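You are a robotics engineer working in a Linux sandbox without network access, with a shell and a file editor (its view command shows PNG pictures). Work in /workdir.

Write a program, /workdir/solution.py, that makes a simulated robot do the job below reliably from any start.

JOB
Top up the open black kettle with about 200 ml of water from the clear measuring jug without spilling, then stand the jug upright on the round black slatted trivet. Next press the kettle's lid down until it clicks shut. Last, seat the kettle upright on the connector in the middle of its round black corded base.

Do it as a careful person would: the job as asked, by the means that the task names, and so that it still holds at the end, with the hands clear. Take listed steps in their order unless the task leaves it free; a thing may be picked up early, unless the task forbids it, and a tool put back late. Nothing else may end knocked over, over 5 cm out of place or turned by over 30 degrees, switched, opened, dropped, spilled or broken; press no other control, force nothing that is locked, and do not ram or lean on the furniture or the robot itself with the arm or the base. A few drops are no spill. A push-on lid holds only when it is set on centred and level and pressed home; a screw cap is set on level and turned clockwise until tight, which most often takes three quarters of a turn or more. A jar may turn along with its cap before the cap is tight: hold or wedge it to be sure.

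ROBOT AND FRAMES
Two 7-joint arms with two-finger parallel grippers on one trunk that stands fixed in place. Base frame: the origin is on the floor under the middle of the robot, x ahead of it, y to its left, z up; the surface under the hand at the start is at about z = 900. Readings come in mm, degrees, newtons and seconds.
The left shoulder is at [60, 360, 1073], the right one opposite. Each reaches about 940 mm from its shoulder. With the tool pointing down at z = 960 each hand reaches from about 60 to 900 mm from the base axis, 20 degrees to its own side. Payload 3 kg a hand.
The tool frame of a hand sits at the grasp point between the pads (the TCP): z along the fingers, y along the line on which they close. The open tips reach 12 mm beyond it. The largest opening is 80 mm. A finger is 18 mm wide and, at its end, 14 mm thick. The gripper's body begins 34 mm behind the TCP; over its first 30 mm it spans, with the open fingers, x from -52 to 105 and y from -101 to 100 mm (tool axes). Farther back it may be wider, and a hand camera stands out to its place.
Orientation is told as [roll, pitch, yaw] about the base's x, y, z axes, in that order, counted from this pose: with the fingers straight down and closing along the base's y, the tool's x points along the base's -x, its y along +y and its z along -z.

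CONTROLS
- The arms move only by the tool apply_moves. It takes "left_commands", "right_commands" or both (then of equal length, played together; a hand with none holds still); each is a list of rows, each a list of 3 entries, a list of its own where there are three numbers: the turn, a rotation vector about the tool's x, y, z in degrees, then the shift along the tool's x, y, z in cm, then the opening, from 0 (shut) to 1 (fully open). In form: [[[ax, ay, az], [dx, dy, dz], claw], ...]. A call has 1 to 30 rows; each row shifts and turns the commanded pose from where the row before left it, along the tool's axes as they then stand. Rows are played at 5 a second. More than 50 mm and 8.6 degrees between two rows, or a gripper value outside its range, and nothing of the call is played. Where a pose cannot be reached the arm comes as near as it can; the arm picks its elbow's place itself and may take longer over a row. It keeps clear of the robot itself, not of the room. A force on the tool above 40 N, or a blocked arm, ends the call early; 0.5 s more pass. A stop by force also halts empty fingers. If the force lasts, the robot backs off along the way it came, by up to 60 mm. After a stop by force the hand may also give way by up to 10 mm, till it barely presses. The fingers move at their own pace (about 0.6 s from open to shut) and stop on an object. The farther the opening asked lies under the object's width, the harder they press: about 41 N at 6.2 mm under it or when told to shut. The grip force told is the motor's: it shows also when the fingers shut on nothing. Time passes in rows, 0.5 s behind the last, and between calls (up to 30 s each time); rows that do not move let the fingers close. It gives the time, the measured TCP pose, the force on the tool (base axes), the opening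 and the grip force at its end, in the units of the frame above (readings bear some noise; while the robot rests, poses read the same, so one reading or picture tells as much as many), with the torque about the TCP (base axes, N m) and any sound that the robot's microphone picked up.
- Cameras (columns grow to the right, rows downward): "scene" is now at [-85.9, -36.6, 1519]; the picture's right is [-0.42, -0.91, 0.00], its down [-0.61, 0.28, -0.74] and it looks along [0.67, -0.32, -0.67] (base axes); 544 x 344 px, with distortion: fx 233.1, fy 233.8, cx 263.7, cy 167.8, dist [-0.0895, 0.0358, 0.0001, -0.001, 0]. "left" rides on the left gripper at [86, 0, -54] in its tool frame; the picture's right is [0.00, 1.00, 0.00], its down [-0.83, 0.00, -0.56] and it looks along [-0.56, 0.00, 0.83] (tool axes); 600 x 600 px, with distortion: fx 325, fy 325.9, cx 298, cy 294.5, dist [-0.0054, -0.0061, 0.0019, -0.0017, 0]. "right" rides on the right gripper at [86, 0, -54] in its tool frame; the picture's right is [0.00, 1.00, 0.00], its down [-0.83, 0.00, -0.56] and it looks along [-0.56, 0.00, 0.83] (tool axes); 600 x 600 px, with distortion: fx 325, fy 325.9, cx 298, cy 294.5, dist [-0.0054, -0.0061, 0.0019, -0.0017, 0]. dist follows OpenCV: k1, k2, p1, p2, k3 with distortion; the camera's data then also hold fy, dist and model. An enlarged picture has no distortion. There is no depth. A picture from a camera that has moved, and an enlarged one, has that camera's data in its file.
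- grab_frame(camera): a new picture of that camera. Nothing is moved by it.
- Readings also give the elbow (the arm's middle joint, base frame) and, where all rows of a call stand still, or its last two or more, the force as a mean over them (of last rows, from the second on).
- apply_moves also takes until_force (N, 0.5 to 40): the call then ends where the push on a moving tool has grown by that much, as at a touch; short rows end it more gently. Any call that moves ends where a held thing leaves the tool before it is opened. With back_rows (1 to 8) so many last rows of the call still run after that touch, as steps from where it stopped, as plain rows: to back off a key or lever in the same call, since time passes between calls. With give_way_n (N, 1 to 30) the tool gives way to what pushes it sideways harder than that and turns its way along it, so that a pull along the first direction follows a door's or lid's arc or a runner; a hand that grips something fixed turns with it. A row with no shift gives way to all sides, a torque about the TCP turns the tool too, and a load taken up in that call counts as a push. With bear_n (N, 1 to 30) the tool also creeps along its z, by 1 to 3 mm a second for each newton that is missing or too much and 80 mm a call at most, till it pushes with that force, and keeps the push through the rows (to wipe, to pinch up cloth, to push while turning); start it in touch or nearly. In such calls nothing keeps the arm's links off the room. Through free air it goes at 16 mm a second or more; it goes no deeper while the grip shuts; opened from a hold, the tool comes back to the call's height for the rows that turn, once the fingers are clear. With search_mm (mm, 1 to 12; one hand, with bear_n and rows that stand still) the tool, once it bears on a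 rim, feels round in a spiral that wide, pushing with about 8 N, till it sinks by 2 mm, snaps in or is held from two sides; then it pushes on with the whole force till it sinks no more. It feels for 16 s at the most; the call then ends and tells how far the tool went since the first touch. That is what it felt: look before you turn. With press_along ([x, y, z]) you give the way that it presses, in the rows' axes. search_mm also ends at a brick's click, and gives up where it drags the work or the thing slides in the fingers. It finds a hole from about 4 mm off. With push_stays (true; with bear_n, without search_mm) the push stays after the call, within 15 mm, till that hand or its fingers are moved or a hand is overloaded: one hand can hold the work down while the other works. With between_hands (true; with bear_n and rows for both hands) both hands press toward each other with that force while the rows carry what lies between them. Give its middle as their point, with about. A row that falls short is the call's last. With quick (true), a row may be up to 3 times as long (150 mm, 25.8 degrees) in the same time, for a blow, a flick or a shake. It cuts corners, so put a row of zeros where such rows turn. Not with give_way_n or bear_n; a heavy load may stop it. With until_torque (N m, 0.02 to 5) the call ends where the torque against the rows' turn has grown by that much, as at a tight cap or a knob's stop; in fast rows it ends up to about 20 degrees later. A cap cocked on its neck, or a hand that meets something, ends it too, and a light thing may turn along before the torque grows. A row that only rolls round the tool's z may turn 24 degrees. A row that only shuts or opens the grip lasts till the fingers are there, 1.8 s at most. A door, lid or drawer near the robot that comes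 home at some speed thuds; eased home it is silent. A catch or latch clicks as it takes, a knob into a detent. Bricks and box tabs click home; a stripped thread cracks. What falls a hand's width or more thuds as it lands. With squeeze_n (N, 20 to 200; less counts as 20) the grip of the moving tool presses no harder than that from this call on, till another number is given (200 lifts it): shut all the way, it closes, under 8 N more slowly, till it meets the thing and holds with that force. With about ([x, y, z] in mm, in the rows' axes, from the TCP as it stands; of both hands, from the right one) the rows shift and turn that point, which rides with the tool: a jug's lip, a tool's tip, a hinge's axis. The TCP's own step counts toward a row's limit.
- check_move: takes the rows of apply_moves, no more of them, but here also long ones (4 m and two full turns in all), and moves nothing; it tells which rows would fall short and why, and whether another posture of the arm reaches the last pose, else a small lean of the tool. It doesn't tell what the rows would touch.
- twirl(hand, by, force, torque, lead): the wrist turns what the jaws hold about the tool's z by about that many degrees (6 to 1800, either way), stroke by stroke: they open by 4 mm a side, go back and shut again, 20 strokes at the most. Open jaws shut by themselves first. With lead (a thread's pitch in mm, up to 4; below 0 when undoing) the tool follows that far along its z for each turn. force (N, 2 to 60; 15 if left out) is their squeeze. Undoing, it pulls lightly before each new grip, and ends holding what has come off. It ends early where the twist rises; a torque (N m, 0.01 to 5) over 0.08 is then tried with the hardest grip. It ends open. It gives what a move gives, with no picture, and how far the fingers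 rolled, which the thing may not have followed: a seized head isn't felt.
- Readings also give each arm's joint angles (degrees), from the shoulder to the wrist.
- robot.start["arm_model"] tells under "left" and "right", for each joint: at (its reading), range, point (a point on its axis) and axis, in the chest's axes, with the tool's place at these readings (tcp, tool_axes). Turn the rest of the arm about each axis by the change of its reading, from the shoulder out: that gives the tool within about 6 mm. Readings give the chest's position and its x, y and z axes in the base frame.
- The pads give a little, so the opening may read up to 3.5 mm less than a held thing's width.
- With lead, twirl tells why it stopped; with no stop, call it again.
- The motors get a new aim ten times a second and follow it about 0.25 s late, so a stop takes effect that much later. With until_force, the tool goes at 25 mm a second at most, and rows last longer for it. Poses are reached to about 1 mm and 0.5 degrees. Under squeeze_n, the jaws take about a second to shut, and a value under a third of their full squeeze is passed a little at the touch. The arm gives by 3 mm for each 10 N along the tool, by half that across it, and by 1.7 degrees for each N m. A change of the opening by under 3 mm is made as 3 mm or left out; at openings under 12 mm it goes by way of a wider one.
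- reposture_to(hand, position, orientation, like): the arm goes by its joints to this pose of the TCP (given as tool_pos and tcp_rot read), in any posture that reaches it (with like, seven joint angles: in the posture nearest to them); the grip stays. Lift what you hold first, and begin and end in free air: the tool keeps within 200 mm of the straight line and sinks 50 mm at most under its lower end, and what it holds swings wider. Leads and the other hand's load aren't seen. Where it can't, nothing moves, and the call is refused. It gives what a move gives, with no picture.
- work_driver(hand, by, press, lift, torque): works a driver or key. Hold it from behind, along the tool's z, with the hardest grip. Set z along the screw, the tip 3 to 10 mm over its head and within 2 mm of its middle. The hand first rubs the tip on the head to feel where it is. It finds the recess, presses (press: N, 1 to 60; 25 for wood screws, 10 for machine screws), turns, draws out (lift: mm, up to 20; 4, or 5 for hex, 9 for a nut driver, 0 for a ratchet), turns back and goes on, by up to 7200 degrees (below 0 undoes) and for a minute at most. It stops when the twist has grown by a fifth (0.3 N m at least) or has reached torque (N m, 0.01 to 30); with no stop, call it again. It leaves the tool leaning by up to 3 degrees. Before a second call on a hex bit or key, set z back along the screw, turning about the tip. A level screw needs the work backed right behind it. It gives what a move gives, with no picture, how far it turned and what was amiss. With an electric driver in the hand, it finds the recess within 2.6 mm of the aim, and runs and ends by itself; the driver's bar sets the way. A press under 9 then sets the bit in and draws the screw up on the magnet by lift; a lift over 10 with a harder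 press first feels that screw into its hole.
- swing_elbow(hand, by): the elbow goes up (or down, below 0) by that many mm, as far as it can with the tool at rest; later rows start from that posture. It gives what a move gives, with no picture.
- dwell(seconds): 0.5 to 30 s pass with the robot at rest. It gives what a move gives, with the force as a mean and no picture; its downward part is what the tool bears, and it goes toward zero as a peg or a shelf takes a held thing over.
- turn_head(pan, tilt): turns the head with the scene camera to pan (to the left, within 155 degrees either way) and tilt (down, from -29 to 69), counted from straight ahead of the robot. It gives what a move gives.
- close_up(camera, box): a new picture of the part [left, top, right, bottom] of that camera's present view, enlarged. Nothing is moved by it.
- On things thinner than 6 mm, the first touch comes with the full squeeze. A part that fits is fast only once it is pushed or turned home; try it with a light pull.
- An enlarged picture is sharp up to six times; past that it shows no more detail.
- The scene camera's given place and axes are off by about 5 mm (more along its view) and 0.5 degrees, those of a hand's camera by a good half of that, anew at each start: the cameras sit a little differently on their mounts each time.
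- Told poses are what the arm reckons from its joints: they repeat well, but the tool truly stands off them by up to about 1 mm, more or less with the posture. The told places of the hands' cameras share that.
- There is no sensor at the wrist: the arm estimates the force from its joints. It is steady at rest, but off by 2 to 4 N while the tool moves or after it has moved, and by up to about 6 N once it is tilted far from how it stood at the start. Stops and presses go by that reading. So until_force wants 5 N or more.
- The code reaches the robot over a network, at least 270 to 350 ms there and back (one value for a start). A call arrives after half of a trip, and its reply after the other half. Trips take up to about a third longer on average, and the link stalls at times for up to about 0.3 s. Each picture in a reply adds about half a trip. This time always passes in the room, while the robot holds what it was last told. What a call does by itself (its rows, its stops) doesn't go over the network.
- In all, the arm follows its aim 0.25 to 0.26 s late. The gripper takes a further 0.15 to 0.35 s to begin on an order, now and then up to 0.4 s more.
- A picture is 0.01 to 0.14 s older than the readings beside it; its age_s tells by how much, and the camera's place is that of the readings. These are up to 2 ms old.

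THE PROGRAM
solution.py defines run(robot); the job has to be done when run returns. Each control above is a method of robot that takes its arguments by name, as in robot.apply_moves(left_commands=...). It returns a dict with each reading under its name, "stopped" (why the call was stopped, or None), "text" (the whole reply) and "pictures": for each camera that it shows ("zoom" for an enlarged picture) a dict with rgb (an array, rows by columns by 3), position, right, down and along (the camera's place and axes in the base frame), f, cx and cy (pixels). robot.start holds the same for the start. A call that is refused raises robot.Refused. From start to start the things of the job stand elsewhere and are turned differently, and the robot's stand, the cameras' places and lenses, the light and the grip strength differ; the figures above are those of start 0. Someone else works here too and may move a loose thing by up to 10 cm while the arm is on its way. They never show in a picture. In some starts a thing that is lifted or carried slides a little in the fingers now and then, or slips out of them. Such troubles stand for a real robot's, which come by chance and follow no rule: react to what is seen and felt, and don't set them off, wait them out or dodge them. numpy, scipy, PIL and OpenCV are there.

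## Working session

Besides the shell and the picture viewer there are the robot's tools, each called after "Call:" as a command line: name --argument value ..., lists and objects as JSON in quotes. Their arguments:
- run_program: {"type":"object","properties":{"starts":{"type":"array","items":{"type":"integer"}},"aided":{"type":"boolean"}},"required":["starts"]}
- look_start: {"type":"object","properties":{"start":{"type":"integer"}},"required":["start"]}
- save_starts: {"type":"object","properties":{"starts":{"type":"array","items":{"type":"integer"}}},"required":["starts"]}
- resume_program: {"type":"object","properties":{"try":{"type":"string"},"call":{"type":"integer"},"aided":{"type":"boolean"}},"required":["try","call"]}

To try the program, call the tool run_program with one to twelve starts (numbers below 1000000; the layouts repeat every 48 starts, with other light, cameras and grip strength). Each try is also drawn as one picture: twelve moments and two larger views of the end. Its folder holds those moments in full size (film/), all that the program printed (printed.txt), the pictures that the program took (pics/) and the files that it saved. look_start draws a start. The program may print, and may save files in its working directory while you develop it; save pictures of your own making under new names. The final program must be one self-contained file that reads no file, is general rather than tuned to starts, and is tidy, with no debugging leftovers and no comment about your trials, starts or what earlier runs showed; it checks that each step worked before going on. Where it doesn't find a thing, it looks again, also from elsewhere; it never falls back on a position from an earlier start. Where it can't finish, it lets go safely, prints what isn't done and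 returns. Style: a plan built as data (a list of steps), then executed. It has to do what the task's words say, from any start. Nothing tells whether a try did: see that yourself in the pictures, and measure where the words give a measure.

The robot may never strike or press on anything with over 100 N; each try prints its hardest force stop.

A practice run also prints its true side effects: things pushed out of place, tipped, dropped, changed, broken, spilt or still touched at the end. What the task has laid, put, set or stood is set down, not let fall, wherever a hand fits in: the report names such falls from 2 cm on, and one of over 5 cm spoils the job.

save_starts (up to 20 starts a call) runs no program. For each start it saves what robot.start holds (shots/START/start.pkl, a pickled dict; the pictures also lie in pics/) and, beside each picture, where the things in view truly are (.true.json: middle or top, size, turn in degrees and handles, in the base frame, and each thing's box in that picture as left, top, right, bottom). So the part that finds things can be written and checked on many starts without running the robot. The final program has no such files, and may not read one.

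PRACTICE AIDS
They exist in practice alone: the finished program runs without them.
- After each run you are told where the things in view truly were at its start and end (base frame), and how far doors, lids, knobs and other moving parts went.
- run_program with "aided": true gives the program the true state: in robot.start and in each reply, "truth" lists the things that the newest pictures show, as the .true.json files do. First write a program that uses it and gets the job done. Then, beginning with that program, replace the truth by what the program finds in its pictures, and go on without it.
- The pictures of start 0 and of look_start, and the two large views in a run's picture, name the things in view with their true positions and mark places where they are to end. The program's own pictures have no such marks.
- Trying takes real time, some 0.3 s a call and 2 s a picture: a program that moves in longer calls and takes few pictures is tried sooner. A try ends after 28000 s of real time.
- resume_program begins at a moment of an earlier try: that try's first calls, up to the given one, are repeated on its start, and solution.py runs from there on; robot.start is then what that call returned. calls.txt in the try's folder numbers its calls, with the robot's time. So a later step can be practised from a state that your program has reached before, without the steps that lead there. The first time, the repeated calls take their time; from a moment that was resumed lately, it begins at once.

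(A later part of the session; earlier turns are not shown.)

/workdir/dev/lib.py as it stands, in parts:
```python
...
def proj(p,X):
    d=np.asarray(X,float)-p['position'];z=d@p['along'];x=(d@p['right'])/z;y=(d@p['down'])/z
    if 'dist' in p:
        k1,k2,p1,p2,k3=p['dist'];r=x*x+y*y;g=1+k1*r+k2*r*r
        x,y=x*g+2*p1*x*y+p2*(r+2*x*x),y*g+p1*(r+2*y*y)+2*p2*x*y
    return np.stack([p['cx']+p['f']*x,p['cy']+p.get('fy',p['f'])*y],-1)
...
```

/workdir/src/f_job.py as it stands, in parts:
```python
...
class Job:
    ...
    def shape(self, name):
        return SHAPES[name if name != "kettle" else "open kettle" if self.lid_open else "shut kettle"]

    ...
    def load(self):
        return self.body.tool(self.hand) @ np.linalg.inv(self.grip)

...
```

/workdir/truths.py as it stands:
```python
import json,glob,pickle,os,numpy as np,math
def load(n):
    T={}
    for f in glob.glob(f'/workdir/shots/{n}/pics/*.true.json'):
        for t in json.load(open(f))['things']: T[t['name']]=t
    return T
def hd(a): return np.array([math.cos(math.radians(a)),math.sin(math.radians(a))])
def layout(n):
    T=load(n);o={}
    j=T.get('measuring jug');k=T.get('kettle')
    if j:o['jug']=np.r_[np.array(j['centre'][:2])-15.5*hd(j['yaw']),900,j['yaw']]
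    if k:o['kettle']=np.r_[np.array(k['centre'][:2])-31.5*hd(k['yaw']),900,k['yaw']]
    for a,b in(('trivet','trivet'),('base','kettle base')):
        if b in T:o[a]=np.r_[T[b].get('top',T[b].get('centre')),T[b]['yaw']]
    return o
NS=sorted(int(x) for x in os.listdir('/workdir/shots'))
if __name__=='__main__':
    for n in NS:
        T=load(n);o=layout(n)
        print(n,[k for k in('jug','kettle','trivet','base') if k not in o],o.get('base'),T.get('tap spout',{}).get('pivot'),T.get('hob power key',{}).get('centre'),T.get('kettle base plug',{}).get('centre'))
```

```bash
cd /workdir && grep -E 'ERR|RESULT|lowered|hook|seated|took|TROUBLE|in_hand|let go|! apply' runs/041_start147/log.txt | cut -c1-230; cat toff3.out
```

```text
  took kettle 23.9 27.8 F [-0.8, -2.0, -7.5]
  let go [404.1  65.9 901.1 102.8  -0.3] F [0.0, 0.4, -2.0] call 23
  took kettle 24.8 27.8 F [4.6, -4.9, -9.8]
  in_hand kettle [402.9  61.2 942.8 102.6  -2.2] roll 0.5 0.95 moved [ 0.7  0.6 -0.2  0.7  1.5  0.7] true [403.5  66.2 938.  102.    2. ]
ERR (0, 0)
  in_hand kettle [ 831.5  253.9  958.2 -149.5   -0.6] roll 0.2 0.79 moved [ 3.   0.3 -0.3  0.6  2.   0.9] true [ 830.   255.2  957.  -149.     0. ]
  in_hand kettle [ 844.5  265.1  959.2 -148.4   -9.6] roll -0.3 0.78 moved [ 2.1  2.  -0.3  0.5  1.3  2. ] true [ 830.7  256.7  937.  -148.     8. ]
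   ! apply_moves stopped in row 13 (left hand): the force on the tool changed by as much as was asked; the commanded pose now lies on the row's line, as far along as the tool got []
  lowered [ 845.   263.2  934.7 -148.3  -10. ] foot 921.3 F [4.7, -1.7, -1.4]
  after hook [ 834.1  255.1  929.3 -148.1   -0.7] true [ 833.6  255.3  927.  -151.     1. ] [830. 255. 911.   0.   0.]
  hooked False [831.5 254.3 916.7] F [4.6, -0.8, -7.3] w 25.0
   ! apply_moves stopped in row 10 (left hand): the force on the tool changed by as much as was asked; the commanded pose now lies on the row's line, as far along as the tool got []
  lowered [ 834.8  255.3  923.9 -148.1   -1.2] foot 922.3 F [3.2, -1.8, -0.6]
  let go [ 834.8  255.3  923.9 -148.1   -1.2] F [3.2, -1.8, -0.6] call 53
  seated [2.8 2.6 9.3] lean 1.9 kettle [ 833.3  257.4  926.1 -151.7   -0.8] base [830.6 254.7 900.2] true [ 833.8  254.8  920.  -152.     2. ] [830. 255. 911.   0.   0.]
RESULT TROUBLE (0, 0) the kettle stands on its base, but does not sink onto the connector
  took kettle 24.8 28.1 F [5.7, -0.9, -10.1]
  in_hand kettle [ 835.5  259.9  969.2 -150.8   -2.3] roll -2.0 0.84 moved [ 0.8  0.7  0.  -0.3  0.9  0.8] true [ 834.8  255.8  962.  -152.     3. ]
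ERR (10, 0)
  in_hand kettle [ 832.4  255.   956.3 -151.5   -0.4] roll 0.2 0.82 moved [ 0.1  0.2  0.   0.2  1.2 -0. ] true [ 831.6  256.3  955.  -151.     0. ]
  in_hand kettle [ 833.1  254.2  956.6 -150.6   -8.3] roll 1.1 0.80 moved [-0.1 -0.5  0.   1.  -0.4  1.1] true [ 819.3  250.8  935.  -150.     8. ]
   ! apply_moves stopped in row 11 (left hand): the force on the tool changed by as much as was asked; the commanded pose now lies on the row's line, as far along as the tool got []
  lowered [ 837.6  259.   936.3 -150.6  -10.4] foot 922.3 F [5.6, -1.6, -3.6]
  after hook [ 822.5  250.2  930.4 -150.6   -0.4] true [ 820.6  250.3  926.  -151.     1. ] [830. 255. 911.   0.   0.]
  hooked False [830.6 254.7 916.7] F [5.2, -0.8, -8.2] w 25.7
   ! apply_moves stopped in row 10 (left hand): the force on the tool changed by as much as was asked; the commanded pose now lies on the row's line, as far along as the tool got []
  lowered [ 822.9  249.9  924.3 -150.6   -0.9] foot 923.2 F [3.6, -1.4, -1.6]
  let go [ 822.9  249.9  924.3 -150.6   -0.9] F [3.6, -1.4, -1.6] call 98
  seated [-10.1  -5.    8.1] lean 4.5 kettle [ 821.2  249.5  924.8 -151.3    0.7] base [831.3 254.5 900.2] true [ 825.6  244.3  914.  -151.     5. ] [830. 255. 911.   0.   0.]
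RESULT TROUBLE (10, 0) the kettle stands off the middle of its base
  took kettle 25.0 28.4 F [4.6, -0.2, -9.4]
  in_hand kettle [ 822.6  251.9  967.9 -151.3   -0.4] roll -5.3 0.86 moved [ 0.2  0.7 -0.  -0.4  0.3 -0.1] true [ 826.8  244.8  961.  -152.     5. ]
ERR (-10, 0)
  in_hand kettle [ 830.9  254.   956.5 -150.5   -0.4] roll 0.6 0.84 moved [ 2.7  0.3 -0.   0.4  0.9  0.8] true [ 831.8  255.8  954.  -152.     1. ]
  in_hand kettle [ 852.7  265.2  957.2 -150.3   -9. ] roll 0.4 0.80 moved [ 3.   0.1 -0.   0.4 -0.   1.1] true [ 841.6  260.3  936.  -151.     8. ]
   ! apply_moves stopped in row 13 (left hand): the force on the tool changed by as much as was asked; the commanded pose now lies on the row's line, as far along as the tool got []
  lowered [ 854.2  268.8  934.9 -150.3  -10.2] foot 921.2 F [5.2, -0.6, -3.2]
  after hook [ 841.9  260.5  929.9 -150.4   -0.6] true [ 843.3  260.8  924.  -154.     2. ] [830. 255. 911.   0.   0.]
  hooked False [831.3 254.5 916.7] F [5.3, -1.5, -7.9] w 25.7
   ! apply_moves stopped in row 7 (left hand): the force on the tool changed by as much as was asked; the commanded pose now lies on the row's line, as far along as the tool got []
  lowered [ 841.8  260.7  924.6 -150.4   -1. ] foot 923.3 F [4.6, -3.0, -1.0]
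  let go [ 841.8  260.7  924.6 -150.4   -1. ] F [4.6, -3.0, -1.0] call 142
  seated [10.4  9.5  9.1] lean 3.9 kettle [ 841.4  264.4  925.8 -154.3   -0.4] base [831.  254.9 900.2] true [ 844.3  258.8  917.  -154.     4. ] [830. 255. 911.   0.   0.]
RESULT TROUBLE (-10, 0) the kettle stands off the middle of its base
  took kettle 24.8 27.8 F [5.3, -1.1, -10.5]
  in_hand kettle [ 838.4  264.5  969.7 -153.7   -0.6] roll -4.5 0.74 moved [ 4.7  1.   0.  -0.3  1.2  0.2] true [ 842.5  258.3  963.  -155.     4. ]
ERR (0, 10)
  in_hand kettle [ 828.6  255.3  956.6 -153.8    0.1] roll 0.0 0.81 moved [ 6.  -0.3 -0.  -0.1  1.3  0.4] true [ 832.5  257.3  954.  -155.     1. ]
  in_hand kettle [ 847.4  250.5  957.4 -153.6   -8.8] roll 0.4 0.75 moved [ 6.4 -0.4 -0.   0.1  0.2  0.4] true [ 837.3  246.8  937.  -154.     8. ]
   ! apply_moves stopped in row 13 (left hand): the force on the tool changed by as much as was asked; the commanded pose now lies on the row's line, as far along as the tool got []
  lowered [ 851.5  254.   933.9 -153.6  -10.1] foot 920.3 F [6.9, -0.3, -4.0]
  after hook [ 837.4  246.7  928.8 -153.7   -0.6] true [ 839.8  247.8  926.  -156.     1. ] [830. 255. 911.   0.   0.]
  hooked False [831.  254.9 916.7] F [4.9, -0.1, -6.9] w 25.4
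   ! apply_moves stopped in row 9 (left hand): the force on the tool changed by as much as was asked; the commanded pose now lies on the row's line, as far along as the tool got []
  lowered [ 837.5  246.5  923.5 -153.6   -0.9] foot 922.3 F [3.7, -2.0, -0.7]
  let go [ 837.5  246.5  923.5 -153.6   -0.9] F [3.7, -2.0, -0.7] call 192
  seated [ 6.4 -4.5  8. ] lean 3.0 kettle [ 837.4  250.3  924.7 -155.7    0.9] base [831.1 254.8 900.2] true [ 841.5  248.3  916.  -155.     3. ] [830. 255. 911.   0.   0.]
RESULT TROUBLE (0, 10) the kettle stands on its base, but does not sink onto the connector
  took kettle 24.6 27.9 F [6.0, 0.0, -10.5]
  in_hand kettle [ 841.4  253.5  970.7 -155.6   -1.5] roll -3.4 0.67 moved [ 1.7  1.7  0.  -0.9  2.7  1.7] true [ 842.8  248.8  964.  -156.     4. ]
ERR (0, -10)
  in_hand kettle [ 832.8  255.3  956.4 -155.6    0.3] roll -0.2 0.76 moved [-0.8  1.8  0.1 -0.8  2.3  1.2] true [ 832.5  257.3  953.  -155.     1. ]
  in_hand kettle [ 836.2  266.3  954.8 -153.1   -7.5] roll 1.8 0.74 moved [-0.9  2.4  0.1  0.6 -0.1  3.7] true [ 822.8  264.8  934.  -152.     7. ]
   ! apply_moves stopped in row 13 (left hand): the force on the tool changed by as much as was asked; the commanded pose now lies on the row's line, as far along as the tool got []
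  lowered [ 843.2  272.5  934.4 -153.1  -10.4] foot 920.6 F [4.8, 0.8, -2.6]
  after hook [ 827.3  264.5  927.4 -153.2   -0.2] true [ 828.3  266.8  925.  -154.     1. ] [830. 255. 911.   0.   0.]
  hooked False [831.1 254.8 916.7] F [5.3, -0.6, -6.6] w 25.1
   ! apply_moves stopped in row 9 (left hand): the force on the tool changed by as much as was asked; the commanded pose now lies on the row's line, as far along as the tool got []
  lowered [ 826.4  262.9  922.8 -153.2    0. ] foot 922.9 F [3.3, -1.5, -1.3]
  let go [ 826.4  262.9  922.8 -153.2    0. ] F [3.3, -1.5, -1.3] call 238
  seated [ 0.5 13.4 11.2] lean 5.8 kettle [ 831.8  268.1  928.  -155.5   -5. ] base [831.3 254.7 900.2] true [ 821.8  269.8  910.  -156.     6. ] [830. 255. 911.   0.   0.]
RESULT TROUBLE (0, -10) the kettle stands off the middle of its base
  took kettle 25.0 28.1 F [3.0, -1.8, -13.6]
  in_hand kettle [ 829.3  266.5  965.4 -150.8   -1.6] roll 4.5 0.70 moved [-7.8  2.9 -1.7  0.3 -2.6  4.8] true [ 821.8  269.8  955.  -156.     6. ]
ERR (-8, 8)
  in_hand kettle [ 831.7  255.7  957.2 -162.8   -0.2] roll -0.1 0.71 moved [-8.1  3.  -1.7  0.2 -2.4  5.1] true [ 828.8  253.5  954.  -168.     3. ]
  in_hand kettle [ 857.9  249.3  963.4 -169.1  -12.2] roll -0.4 0.62 moved [-0.4 -1.8  0.2  1.1 -0.2 -1. ] true [ 837.8  247.5  931.  -168.    12. ]
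   ! apply_moves stopped in row 13 (left hand): the force on the tool changed by as much as was asked; the commanded pose now lies on the row's line, as far along as the tool got []
  lowered [ 858.9  251.5  934.7 -169.1  -10.4] foot 920.9 F [3.9, -1.7, -5.8]
  after hook [ 840.8  249.3  928.  -168.8    0.1] true [ 840.   251.5  923.  -170.     3. ] [830. 255. 911.   0.   0.]
  hooked False [831.3 254.7 916.7] F [2.5, -2.5, -10.8] w 25.5
   ! apply_moves stopped in row 7 (left hand): the force on the tool changed by as much as was asked; the commanded pose now lies on the row's line, as far along as the tool got []
  lowered [ 841.3  249.9  924.3 -168.8   -0.2] foot 924.0 F [3.9, -2.3, -3.0]
  let go [ 841.3  249.9  924.3 -168.8   -0.2] F [3.9, -2.3, -3.0] call 284
  seated [9.2 2.8 9.6] lean 5.2 kettle [ 840.1  257.2  926.3 -170.1    2. ] base [830.8 254.5 900.2] true [ 844.9  251.   913.  -169.     5. ] [830. 255. 911.   0.   0.]
RESULT TROUBLE (-8, 8) the kettle stands off the middle of its base
0  kettle:r3 e4[400.  50.  92.] POUR (9, 1) SEAT 13 37s
1  kettle:l3 e5[ 460.   50. -251.] POUR (12, 0) SEAT 14 22s
2  POUR (6, 1) SEAT 11 2s
3  jug:l5 e15[ 380. -280.   51.] POUR (11, 0) kettle:l4 e20[405.  69. 103.] SEAT 11 45s
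4  jug:l0 e20[ 386. -210.  -36.] POUR (9, 0) SEAT 12 26s
5  kettle:r3 e4[400. -20.  57.] POUR (9, 0) SEAT 11 30s
6  POUR (5, 0) kettle:r4 e1[400.  50. 102.] SEAT 14 8s
7  kettle:r1 e11[400.  50. 101.] POUR (9, 1) SEAT 14 35s
8  kettle:l2 e13[460.  50.  95.] POUR (8, 0) SEAT 14 26s
9  jug:l4 e18[ 352. -284.  -34.] POUR (12, 0) SEAT 14 26s
10  kettle:l1 e11[423.  82.  39.] POUR (12, 0) kettle:r4 e20[400.  50.  99.] SEAT 14 45s
11  POUR (12, 0) SEAT 14 4s
12  jug:r4 e4[ 380. -280.   17.] POUR (15, 0) kettle:l4 e12[400.  50. 117.] SEAT 9 21s
13  kettle:l2 e16[400.  50.  90.] POUR (12, 0) SEAT 13 43s
14  POUR (4, 1) SEAT 14 3s
15  kettle:l0 e11[400.  50. 102.] POUR (8, 0) SEAT 14 29s
16  POUR (8, 0) SEAT 8 4s
17  POUR (7, 1) SEAT 8 2s
18  kettle:l2 e14[396.  16.  95.] POUR (7, 0) SEAT 8 45s
20  kettle:l2 e8[400.  50.  87.] POUR (12, 0) SEAT 14 32s
21  POUR (5, 0) kettle:r4 e20[400.  50.  99.] SEAT 14 12s
22  POUR (12, 0) kettle:l4 e20[436.  46. 107.] SEAT 14 10s
23  POUR (9, 1) SEAT 9 1s
24  POUR (8, 0) SEAT 8 3s
25  POUR (5, 0) SEAT 14 2s
26  kettle:r3 e7[400. -20.  85.] POUR (9, 0) SEAT 14 32s
27  jug:l5 e20[ 386. -280.   58.] POUR (8, 0) SEAT 14 45s
28  POUR (12, 1) SEAT 14 3s
29  POUR (17, 0) SEAT 14 4s
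30  POUR (12, 0) kettle:r4 e20[386.  41.  99.] SEAT 14 15s
31  POUR (8, 0) SEAT 8 3s
32  kettle:l2 e16[460.  50.  96.] POUR (8, 0) SEAT 14 50s
33  kettle:l2 e10[446.  50. 100.] POUR (9, 1) SEAT 14 33s
34  jug:r4 e5[ 380. -280.   16.] POUR (11, 0) kettle:r4 e16[400.  50. 100.] SEAT 10 26s
35  kettle:l2 e15[452.  32.  99.] POUR (10, 0) SEAT 14 24s
36  jug:r0 e20[ 380. -350.   37.] POUR (5, 0) SEAT 13 17s
37  kettle:l2 e11[556.  50. 111.] POUR (11, 0) SEAT 9 21s
38  POUR (9, 0) SEAT 14 3s
39  kettle:l3 e5[ 460.   50. -254.] POUR (15, 0) SEAT 14 24s
40  POUR (6, 1) SEAT 14 3s
41  jug:l4 e3[ 385. -211.    8.] POUR (5, 0) SEAT 9 19s
42  POUR (6, 0) SEAT 7 3s
43  POUR (12, 0) SEAT 8 3s
44  kettle:l2 e5[460.  50.  99.] jug:r5 e9[ 380. -280.  -25.] POUR (8, 0) SEAT 13 28s
45  POUR (6, 1) kettle:r4 e20[387.  74.  92.] SEAT 9 11s
46  jug:l4 e20[ 364. -262.  -32.] POUR (8, 0) SEAT 7 15s
47  jug:l4 e7[ 343. -271.   31.] POUR (12, 0) SEAT 14 26s
```

```bash
cd /workdir && python3 - <<'EOF'
import json,glob
for n in (0,3,5,13,26):
    for f in sorted(glob.glob(f'shots/{n}/pics/*.true.json'))+sorted(glob.glob(f'shots/{n}/*.true.json')):
        d=json.load(open(f))
        L=d if isinstance(d,list) else d.get('things',d)
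        t=[t for t in L if t['name']=='kettle base']
        if t: print(n,f,t);break
EOF
ls runs/041_start147/pics | head -80; grep -n "after hook" -B6 runs/041_start147/log.txt | head -12 | cut -c1-200
```

```text
0 shots/0/pics/000_left.true.json [{'name': 'kettle base', 'top': [804.0, 193.0, 917.0], 'size': [20.0, 20.0], 'yaw': 18.0}]
3 shots/3/pics/000_left.true.json [{'name': 'kettle base', 'top': [830.0, 255.0, 917.0], 'size': [20.0, 20.0], 'yaw': 140.0}]
5 shots/5/pics/000_left.true.json [{'name': 'kettle base', 'top': [939.0, 284.0, 917.0], 'size': [20.0, 20.0], 'yaw': 93.0}]
13 shots/13/pics/000_left.true.json [{'name': 'kettle base', 'top': [869.0, 276.0, 906.0], 'size': [20.0, 20.0], 'yaw': -115.0}]
26 shots/26/pics/000_left.true.json [{'name': 'kettle base', 'top': [933.0, 326.0, 906.0], 'size': [20.0, 20.0], 'yaw': -45.0}]
113_right.json
113_right.png
114_left.json
114_left.png
115_scene.json
115_scene.png
119_right.json
119_right.png
120_left.json
120_left.png
123_left.json
123_left.png
131_left.json
131_left.png
132_right.json
132_right.png
142_left.json
142_left.png
148_left.json
148_left.png
149_right.json
149_right.png
153_left.json
153_left.png
154_right.json
154_right.png
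156_right.json
156_right.png
160_right.json
160_right.png
161_left.json
161_left.png
162_right.json
162_right.png
164_left.json
164_left.png
165_right.json
165_right.png
170_right.json
170_right.png
177_right.json
177_right.png
178_left.json
178_left.png
186_right.json
186_right.png
187_left.json
187_left.png
197_left.json
197_left.png
198_right.json
198_right.png
203_left.json
203_left.png
204_right.json
204_right.png
207_right.json
207_right.png
209_right.json
209_right.png
210_left.json
210_left.png
211_right.json
211_right.png
213_left.json
213_left.png
214_right.json
214_right.png
219_right.json
219_right.png
226_right.json
226_right.png
227_left.json
227_left.png
234_right.json
234_right.png
235_left.json
235_left.png
245_left.json
245_left.png
40-  in_hand kettle [ 831.5  253.9  958.2 -149.5   -0.6] roll 0.2 0.79 moved [ 3.   0.3 -0.3  0.6  2.   0.9] true [ 830.   255.2  957.  -149.     0. ]
41-     #10 call 45
42-  in_hand kettle [ 844.5  265.1  959.2 -148.4   -9.6] roll -0.3 0.78 moved [ 2.1  2.  -0.3  0.5  1.3  2. ] true [ 830.7  256.7  937.  -148.     8. ]
43-     #11 call 48
44-   ! apply_moves stopped in row 13 (left hand): the force on the tool changed by as much as was asked; the commanded pose now lies on the row's line, as far along as the tool got []
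45-  lowered [ 845.   263.2  934.7 -148.3  -10. ] foot 921.3 F [4.7, -1.7, -1.4]
46:  after hook [ 834.1  255.1  929.3 -148.1   -0.7] true [ 833.6  255.3  927.  -151.     1. ] [830. 255. 911.   0.   0.]
--
78-  in_hand kettle [ 832.4  255.   956.3 -151.5   -0.4] roll 0.2 0.82 moved [ 0.1  0.2  0.   0.2  1.2 -0. ] true [ 831.6  256.3  955.  -151.     0. ]
79-     #18 call 90
80-  in_hand kettle [ 833.1  254.2  956.6 -150.6   -8.3] roll 1.1 0.80 moved [-0.1 -0.5  0.   1.  -0.4  1.1] true [ 819.3  250.8  935.  -150.     8. ]
81-     #19 call 93
```

```bash
cd /workdir && ls runs/041_start147/pics/*.png | xargs -n1 basename | tr '\n' ' ' | cut -c1-900; cat dv.py; cat mont.py; cat crop.py
```

```text
113_right.png 114_left.png 115_scene.png 119_right.png 120_left.png 123_left.png 131_left.png 132_right.png 142_left.png 148_left.png 149_right.png 153_left.png 154_right.png 156_right.png 160_right.png 161_left.png 162_right.png 164_left.png 165_right.png 170_right.png 177_right.png 178_left.png 186_right.png 187_left.png 197_left.png 198_right.png 203_left.png 204_right.png 207_right.png 209_right.png 210_left.png 211_right.png 213_left.png 214_right.png 219_right.png 226_right.png 227_left.png 234_right.png 235_left.png 245_left.png 246_right.png 250_left.png 251_right.png 255_right.png 257_right.png 258_left.png 259_right.png 261_left.png 262_right.png 266_right.png 275_right.png 276_left.png 282_right.png 283_left.png 300_left.png 301_right.png 306_left.png 307_right.png 310_right.png 312_right.png 313_left.png 314_right.png 316_left.png 317_right.png 321_right.png 330_right.png 331
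# usage: dv.py run idx... : overlays of kept views
exec(open('/workdir/V.py').read())
def views_of(rec):
    o=[]
    for d in rec[2]:
        v=View.__new__(View);v.__dict__.update(d);v.rgb=cv2.imdecode(d['rgb'],1).astype(np.float32);v.light=v.rgb.max(2);v.red=cv2.GaussianBlur(np.log((v.rgb[...,0]+15)/(v.rgb[...,1]+15)),(0,0),1);v.clear=cv2.imdecode(d['clear'],0);o.append(v)
    return o
def data(run): return pickle.load(open(sorted(glob.glob(f'/workdir/runs/{run}*/data.pkl'),key=len)[0],'rb'))
if __name__=='__main__':
    D=data(sys.argv[1]);ims=[]
    for i in sys.argv[2:]:
        r=D[int(i)]
        ims+=[overlay(v,[(SHAPES[r[1]],r[3])]) for v in views_of(r)]
    sheet(ims,min(len(ims),3 if len(ims)!=4 else 2))
import sys,pickle,cv2,numpy as np,os
def sheet(ns,out):
    rows=[]
    for n in ns:
        s=pickle.load(open(f'shots/{n}/start.pkl','rb'))['pictures']
        a=cv2.resize(s['scene']['rgb'],(633,400));b=cv2.resize(s['left']['rgb'],(400,400),interpolation=cv2.INTER_AREA)[::-1,::-1];c=cv2.resize(s['right']['rgb'],(400,400),interpolation=cv2.INTER_AREA)[::-1,::-1]
        r=np.hstack([a,b,c]).copy();cv2.putText(r,str(n),(5,30),0,1,(255,255,0),2);rows.append(r)
    cv2.imwrite(out,np.vstack(rows)[...,::-1])
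if __name__=='__main__':
    sheet([int(x) for x in sys.argv[2:]],sys.argv[1])
exec(open('dev/lib.py').read())
from truths import *
import sys
ims=[]
for n in map(int,sys.argv[2:]):
    s=pickle.load(open(f'shots/{n}/start.pkl','rb'))['pictures'];o=layout(n)[sys.argv[1]]
    col=[]
    for c in('left','scene'):
        p=s[c];u=proj(p,o[:3]);w=p['f']*170/np.linalg.norm(o[:3]-p['position'])
        M=np.array([[150/w,0,150-u[0]*150/w],[0,150/w,150-u[1]*150/w]])
        im=cv2.warpAffine(p['rgb'],M,(300,300),flags=cv2.INTER_CUBIC)
        im=(255*(im/255)**.55).astype(np.uint8)
        if c=='left': im=im[::-1,::-1].copy()
        cv2.putText(im,str(n),(5,20),0,.6,(255,255,0),2);col.append(im)
    ims.append(np.vstack(col))
cv2.imwrite('v/m.png',np.hstack(ims)[...,::-1])
```

```bash
cd /workdir && cat > gam.py <<'EOF'
# gam.py RUN name... : brightened montage of a run's pictures
import sys,glob,cv2,numpy as np
d=sorted(glob.glob(f'/workdir/runs/{sys.argv[1]}*'),key=len)[0]
ims=[]
for n in sys.argv[2:]:
    im=cv2.imread(glob.glob(f'{d}/pics/{n}*.png')[0]);im=(255*(im/255.)**.55).astype(np.uint8);im=cv2.resize(im,(600,600)) if im.shape[0]!=600 else im
    cv2.putText(im,n,(5,25),0,.8,(0,255,255),2);ims.append(im)
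while len(ims)%3 and len(ims)>3: ims.append(0*ims[0])
cv2.imwrite('/workdir/v/m.png',np.vstack([np.hstack(ims[i:i+3]) for i in range(0,len(ims),3)]))
EOF
python3 gam.py 041_start147 123 160 165 170 177 178
```

```text
(no output)
```

View /workdir/v/m.png

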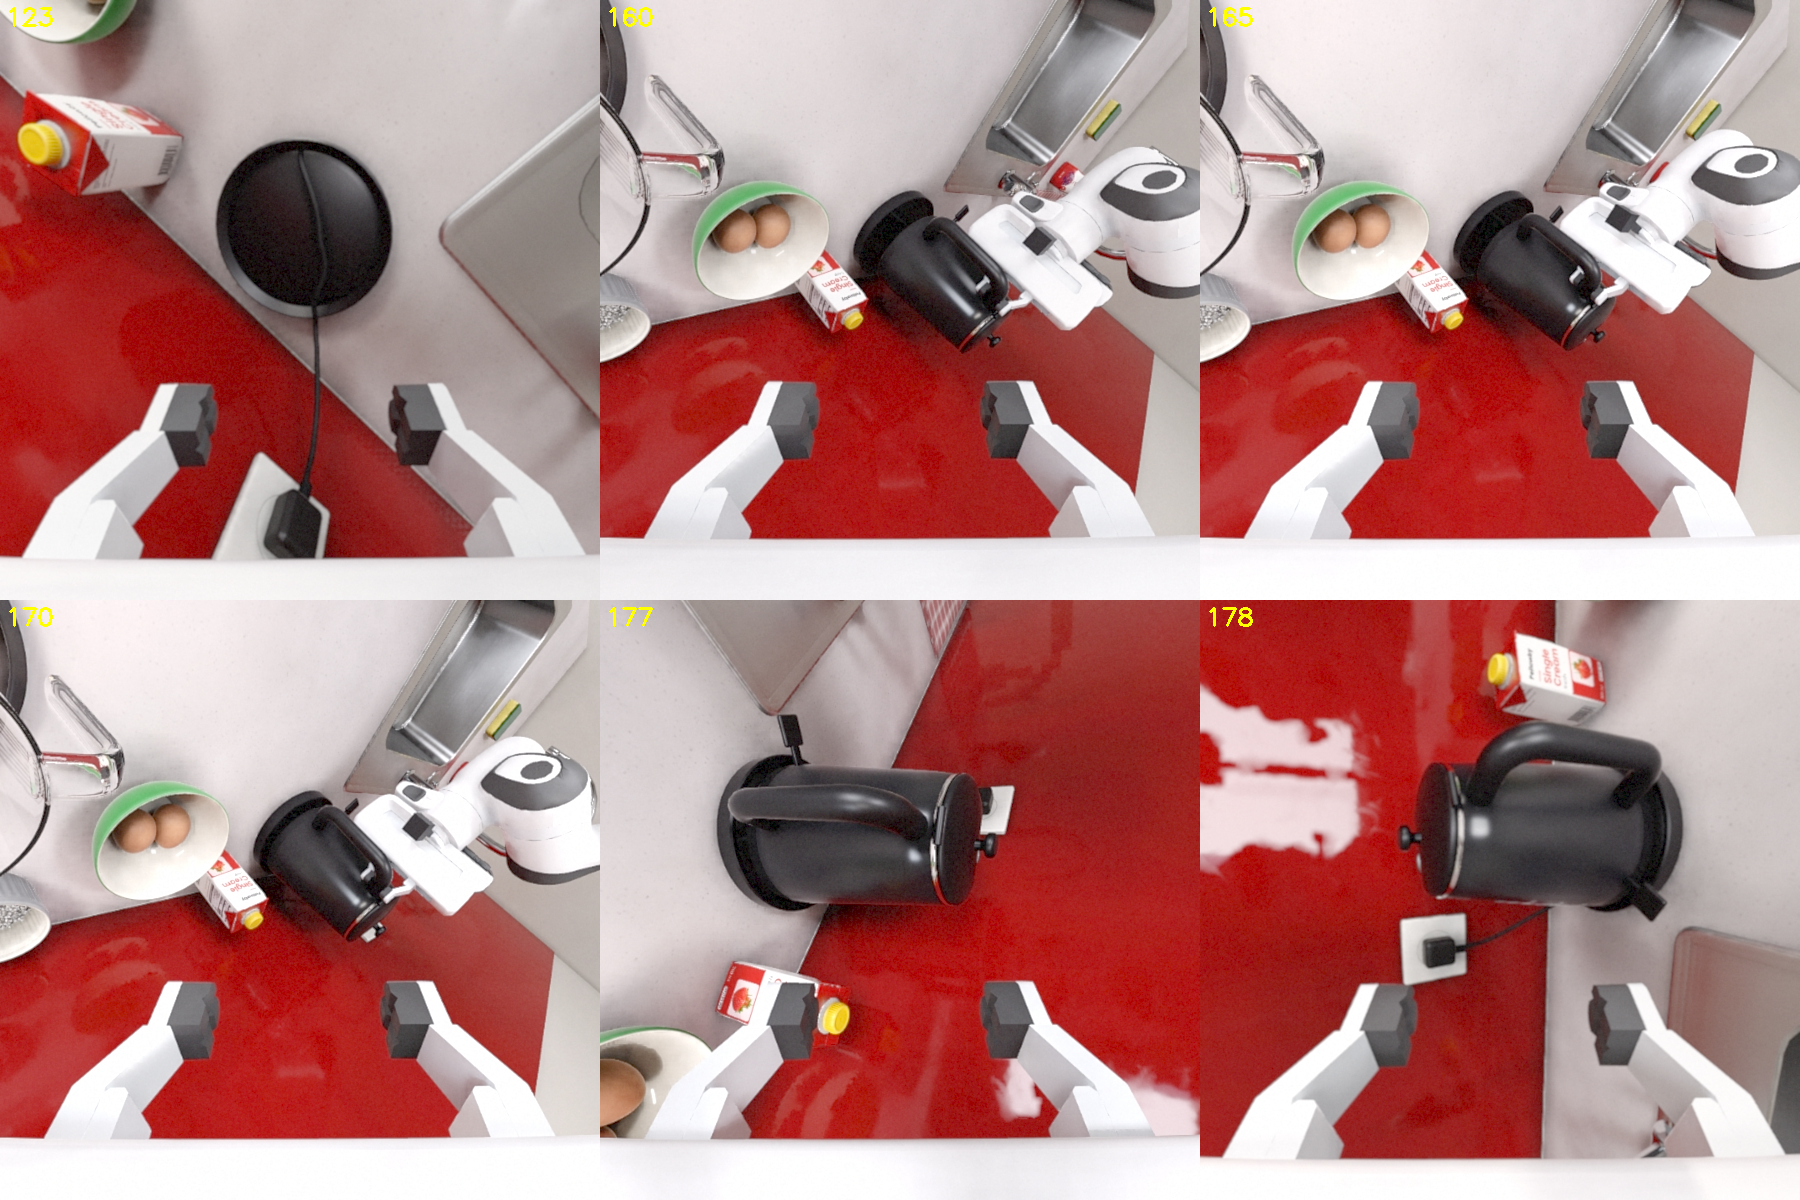

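```bash
cd /workdir && python3 - <<'EOF'
import cv2,numpy as np,glob
a=cv2.imread('runs/041_start147/pics/123_left.png')[120:340,195:415]
a=cv2.resize((255*(a/255.)**.4).astype(np.uint8),None,fx=4,fy=4,interpolation=cv2.INTER_CUBIC)
cv2.imwrite('v/m.png',a)
EOF
ls shots | tr '\n' ' '; cat truths.py; ls shots/3 shots/3/pics
```

```text
0 1 10 11 12 13 14 15 16 17 18 2 20 21 22 23 24 25 26 27 28 29 3 30 31 32 33 34 35 36 37 38 39 4 40 41 42 43 44 45 46 47 5 6 7 8 9 import json,glob,pickle,os,numpy as np,math
def load(n):
    T={}
    for f in glob.glob(f'/workdir/shots/{n}/pics/*.true.json'):
        for t in json.load(open(f))['things']: T[t['name']]=t
    return T
def hd(a): return np.array([math.cos(math.radians(a)),math.sin(math.radians(a))])
def layout(n):
    T=load(n);o={}
    j=T.get('measuring jug');k=T.get('kettle')
    if j:o['jug']=np.r_[np.array(j['centre'][:2])-15.5*hd(j['yaw']),900,j['yaw']]
    if k:o['kettle']=np.r_[np.array(k['centre'][:2])-31.5*hd(k['yaw']),900,k['yaw']]
    for a,b in(('trivet','trivet'),('base','kettle base')):
        if b in T:o[a]=np.r_[T[b].get('top',T[b].get('centre')),T[b]['yaw']]
    return o
NS=sorted(int(x) for x in os.listdir('/workdir/shots'))
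if __name__=='__main__':
    for n in NS:
        T=load(n);o=layout(n)
        print(n,[k for k in('jug','kettle','trivet','base') if k not in o],o.get('base'),T.get('tap spout',{}).get('pivot'),T.get('hob power key',{}).get('centre'),T.get('kettle base plug',{}).get('centre'))
shots/3:
pics
start.pkl

shots/3/pics:
000_left.json
000_left.png
000_left.true.json
000_right.json
000_right.png
000_right.true.json
000_scene.json
000_scene.png
000_scene.true.json
```

View /workdir/v/m.png

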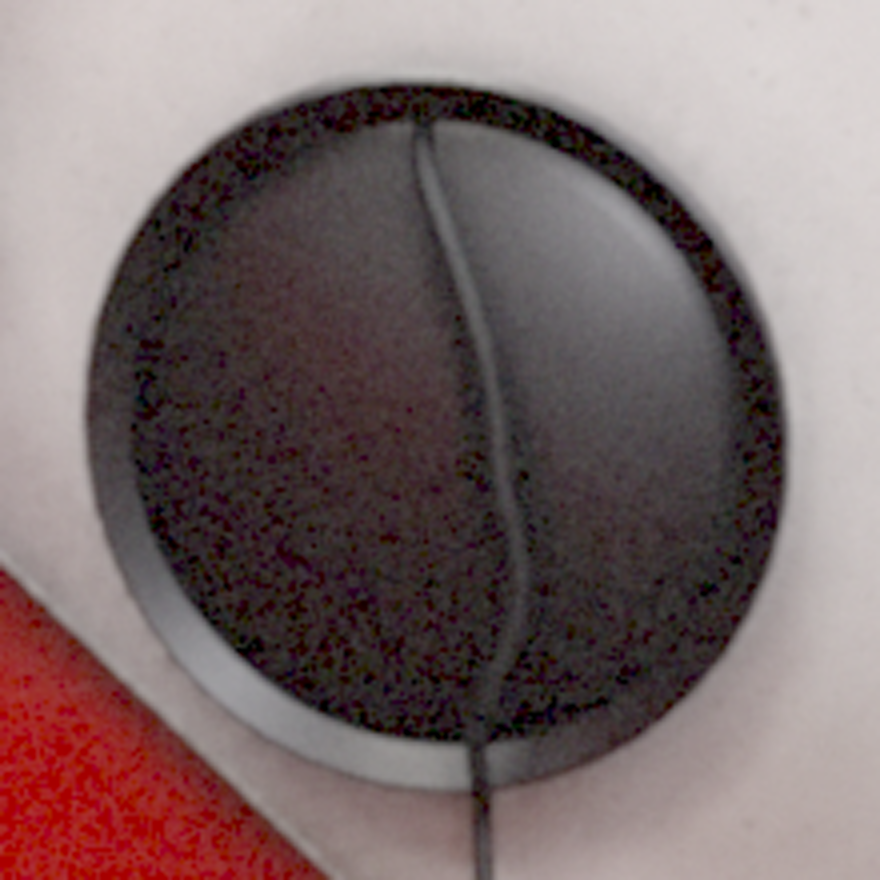

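```bash
cd /workdir && cat > cb.py <<'EOF'
exec(open('dev/lib.py').read())
from truths import *
ims=[]
L=[(n,layout(n).get('base')) for n in NS]
print([n for n,b in L if b is None])
L=sorted([(n,b) for n,b in L if b is not None],key=lambda x:x[1][3]%360)
for n,o in L:
    s=pickle.load(open(f'shots/{n}/start.pkl','rb'))['pictures'];p=s['left']
    g=np.stack(np.meshgrid(np.linspace(130,-130,220),np.linspace(130,-130,220),indexing='ij'),-1)
    P=np.concatenate([g+o[:2],np.full((220,220,1),918.)],-1).reshape(-1,3)
    u=np.array(proj(p,P)).reshape(220,220,2).astype(np.float32)
    im=cv2.remap(p['rgb'],u,None,cv2.INTER_CUBIC)
    im=(255*(im/255)**.45).astype(np.uint8)
    cv2.putText(im,f'{n} y{o[3]:.0f} z{o[2]-900:.0f}',(3,16),0,.55,(255,255,0),2);ims.append(im)
while len(ims)%8: ims.append(0*ims[0])
cv2.imwrite('v/m.png',np.vstack([np.hstack(ims[i:i+8]) for i in range(0,len(ims),8)])[...,::-1])
EOF
grep -n "def proj" -A8 dev/lib.py; python3 cb.py
```

```text
102:def proj(p,X):
103-    d=np.asarray(X,float)-p['position'];z=d@p['along'];x=(d@p['right'])/z;y=(d@p['down'])/z
104-    if 'dist' in p:
105-        k1,k2,p1,p2,k3=p['dist'];r=x*x+y*y;g=1+k1*r+k2*r*r
106-        x,y=x*g+2*p1*x*y+p2*(r+2*x*x),y*g+p1*(r+2*y*y)+2*p2*x*y
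107-    return np.stack([p['cx']+p['f']*x,p['cy']+p.get('fy',p['f'])*y],-1)
108-def ortho(p,o,u,v,w,h,res):
109-    """resample picture on plane o + a*u + b*v; a in w range, b in h range (top first)"""
110-    a=np.arange(w[0],w[1],res);bb=np.arange(h[1],h[0],-res)
[]
```

View /workdir/v/m.png

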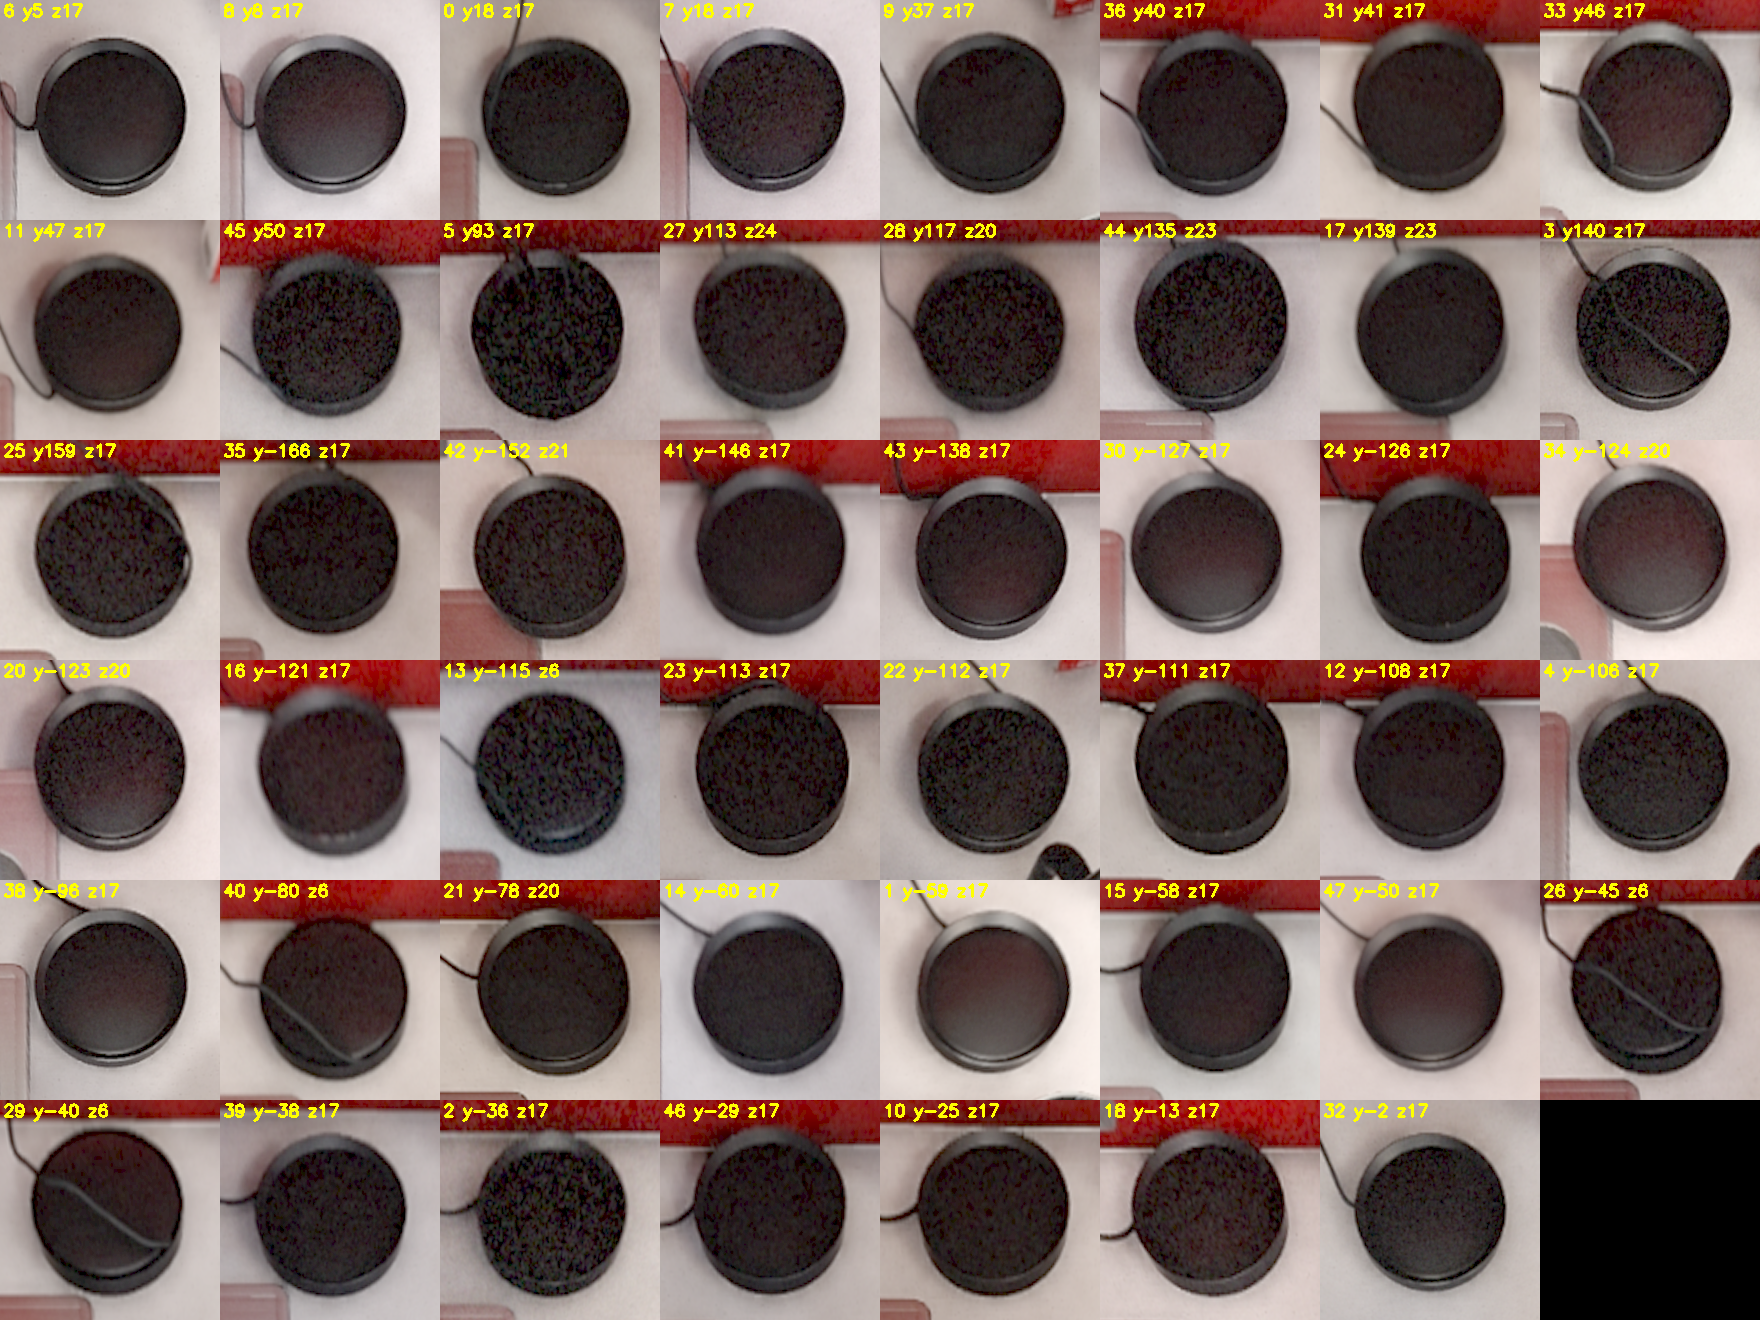

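```bash
cd /workdir && for d in runs/0[2-4]*; do n=${d##*start}; m=$((n%48)); if grep -q seated $d/log.txt 2>/dev/null; then echo "$d L$m $(grep -E 'seated' $d/log.txt | cut -c1-52 | tr '\n' '|')"; fi; done | sort -k2.2n | cut -c1-220
```

```text
runs/027_start10 L10   seated [ 935.1  267.7  918.1 -139.5   -1.1] lean 1|
runs/027_start4 L4   seated [ 753.5  238.7  917.8 -109.    -0.9] lean 1|
runs/028_start17 L17   seated [ 870.1  416.4  923.3 -137.9   -0.6] lean 3|
runs/028_start34 L34   seated [ 716.1  285.6  923.  -151.4   -3.4] lean 3|
runs/029_start49 L1   seated [ 739.3  222.4  919.6 -166.     0.3] lean 0|
runs/029_start54 L6   seated [ 686.4  275.1  918.6 -161.7   -0.9] lean 1|
runs/029_start60 L12   seated [ 859.5  292.9  919.7 -158.9   -0.2] lean 0|
runs/029_start68 L20   seated [ 778.5  331.2  922.2 -140.9   -2.6] lean 2|
runs/029_start87 L39   seated [ 907.8  340.9  920.2 -151.    -0.1] lean 0|
runs/029_start92 L44   seated [ 828.5  343.8  922.2 -140.9    1.4] lean 3|
runs/030_start110 L14   seated [ 797.3  159.   919.2 -155.2   -1. ] lean 1|
runs/030_start111 L15   seated [ 942.7  325.9  918.9 -151.1   -0.6] lean 0|
runs/030_start112 L16   seated [ 958.7  289.6  918.2 -147.7   -0.8] lean 0|
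runs/030_start114 L18   seated [ 861.3  319.9  919.3 -148.9   -1. ] lean 1|
runs/030_start118 L22   seated [ 761.4  128.8  919.3 -156.3    0.2] lean 0|
runs/030_start119 L23   seated [ 897.2  216.6  918.8 -110.8    0.9] lean 1|
runs/030_start123 L27   seated [931.7 381.1 923.3 164.5   0.3] lean 0.6 0.|
runs/030_start124 L28   seated [ 829.9  344.5  921.7 -172.     1.4] lean 2|
runs/030_start126 L30   seated [ 750.4  282.9  918.4 -157.7   -0.9] lean 1|
runs/030_start127 L31   seated [ 904.8  243.1  918.9 -153.1   -0.7] lean 0|
runs/033_start131 L35   seated [878.9 264.4 918.5 156.2  -0.3] lean 0.4 0.|
runs/033_start132 L36   seated [841.7 351.1 912.8 178.7   2.6] lean 4.8 0.|
runs/033_start134 L38   seated [699.8 237.6 918.7 172.4  -0.3] lean 0.3 0.|
runs/033_start137 L41   seated [900.1 339.6 918.3 178.    0.5] lean 0.6 0.|
runs/033_start138 L42   seated [ 815.9  271.   923.7 -152.    -0.9] lean 1|
runs/033_start139 L43   seated [906.  293.1 919.  153.6   0.1] lean 0.3 0.|
runs/033_start141 L45   seated [ 905.6  256.4  920.1 -120.9   -0.5] lean 0|
runs/033_start142 L46   seated [ 910.7  240.3  917.2 -159.1   -1.2] lean 1|
runs/033_start143 L47   seated [ 725.3  216.6  918.9 -169.6   -0.1] lean 0|
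runs/033_start165 L21   seated [ 843.5  352.4  921.7 -141.2   -1.6] lean 1|
runs/033_start169 L25   seated [894.8 325.8 920.1 172.9  -2.8] lean 2.9 0.|
runs/039_start144 L0   seated [-0.2 -3.2  2.8] lean 0.5 kettle [ 803.4  1|
runs/039_start146 L2   seated [ 3.1 -0.6  3. ] lean 1.5 kettle [890.9 296|
runs/039_start147 L3   seated [ 1.  -2.8  7.4] lean 3.0 kettle [ 832.6  2|  seated [-5.4  4.  10.4] lean 6.7 kettle [ 826.2  2|
runs/039_start148 L4   seated [2.1 0.6 2.1] lean 0.3 kettle [ 758.   235.|
runs/039_start149 L5   seated [2.8 6.9 9.4] lean 3.9 kettle [945.2 291.4 |  seated [14.4  0.2  6.6] lean 4.5 kettle [957.3 287|
runs/039_start151 L7   seated [-0.5 -0.9  0.6] lean 0.8 kettle [762.8 293|
runs/039_start152 L8   seated [ 2.4 -1.6  1.6] lean 1.0 kettle [ 730.7  2|
runs/039_start153 L9   seated [ 0.7 -0.2  1. ] lean 0.9 kettle [ 772.3  1|
runs/039_start170 L26   seated [10.5 15.8  9.9] lean 3.7 kettle [941.9 341|
runs/039_start176 L32   seated [7.3 1.8 2.2] lean 3.3 kettle [ 663.8  235.|  seated [6.4 2.  2.3] lean 2.7 kettle [ 663.8  236.|
runs/039_start180 L36   seated [1.  4.6 2.3] lean 1.0 kettle [ 848.5  363.|
runs/041_start147 L3   seated [2.8 2.6 9.3] lean 1.9 kettle [ 833.3  257.|  seated [-10.1  -5.    8.1] lean 4.5 kettle [ 821.2|  seated [10.4  9.5  9.1] lean 3.9 kettle [ 841.4  2|  seated [ 6.4 -4.5  8. ] lean 3.0 kettl
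```

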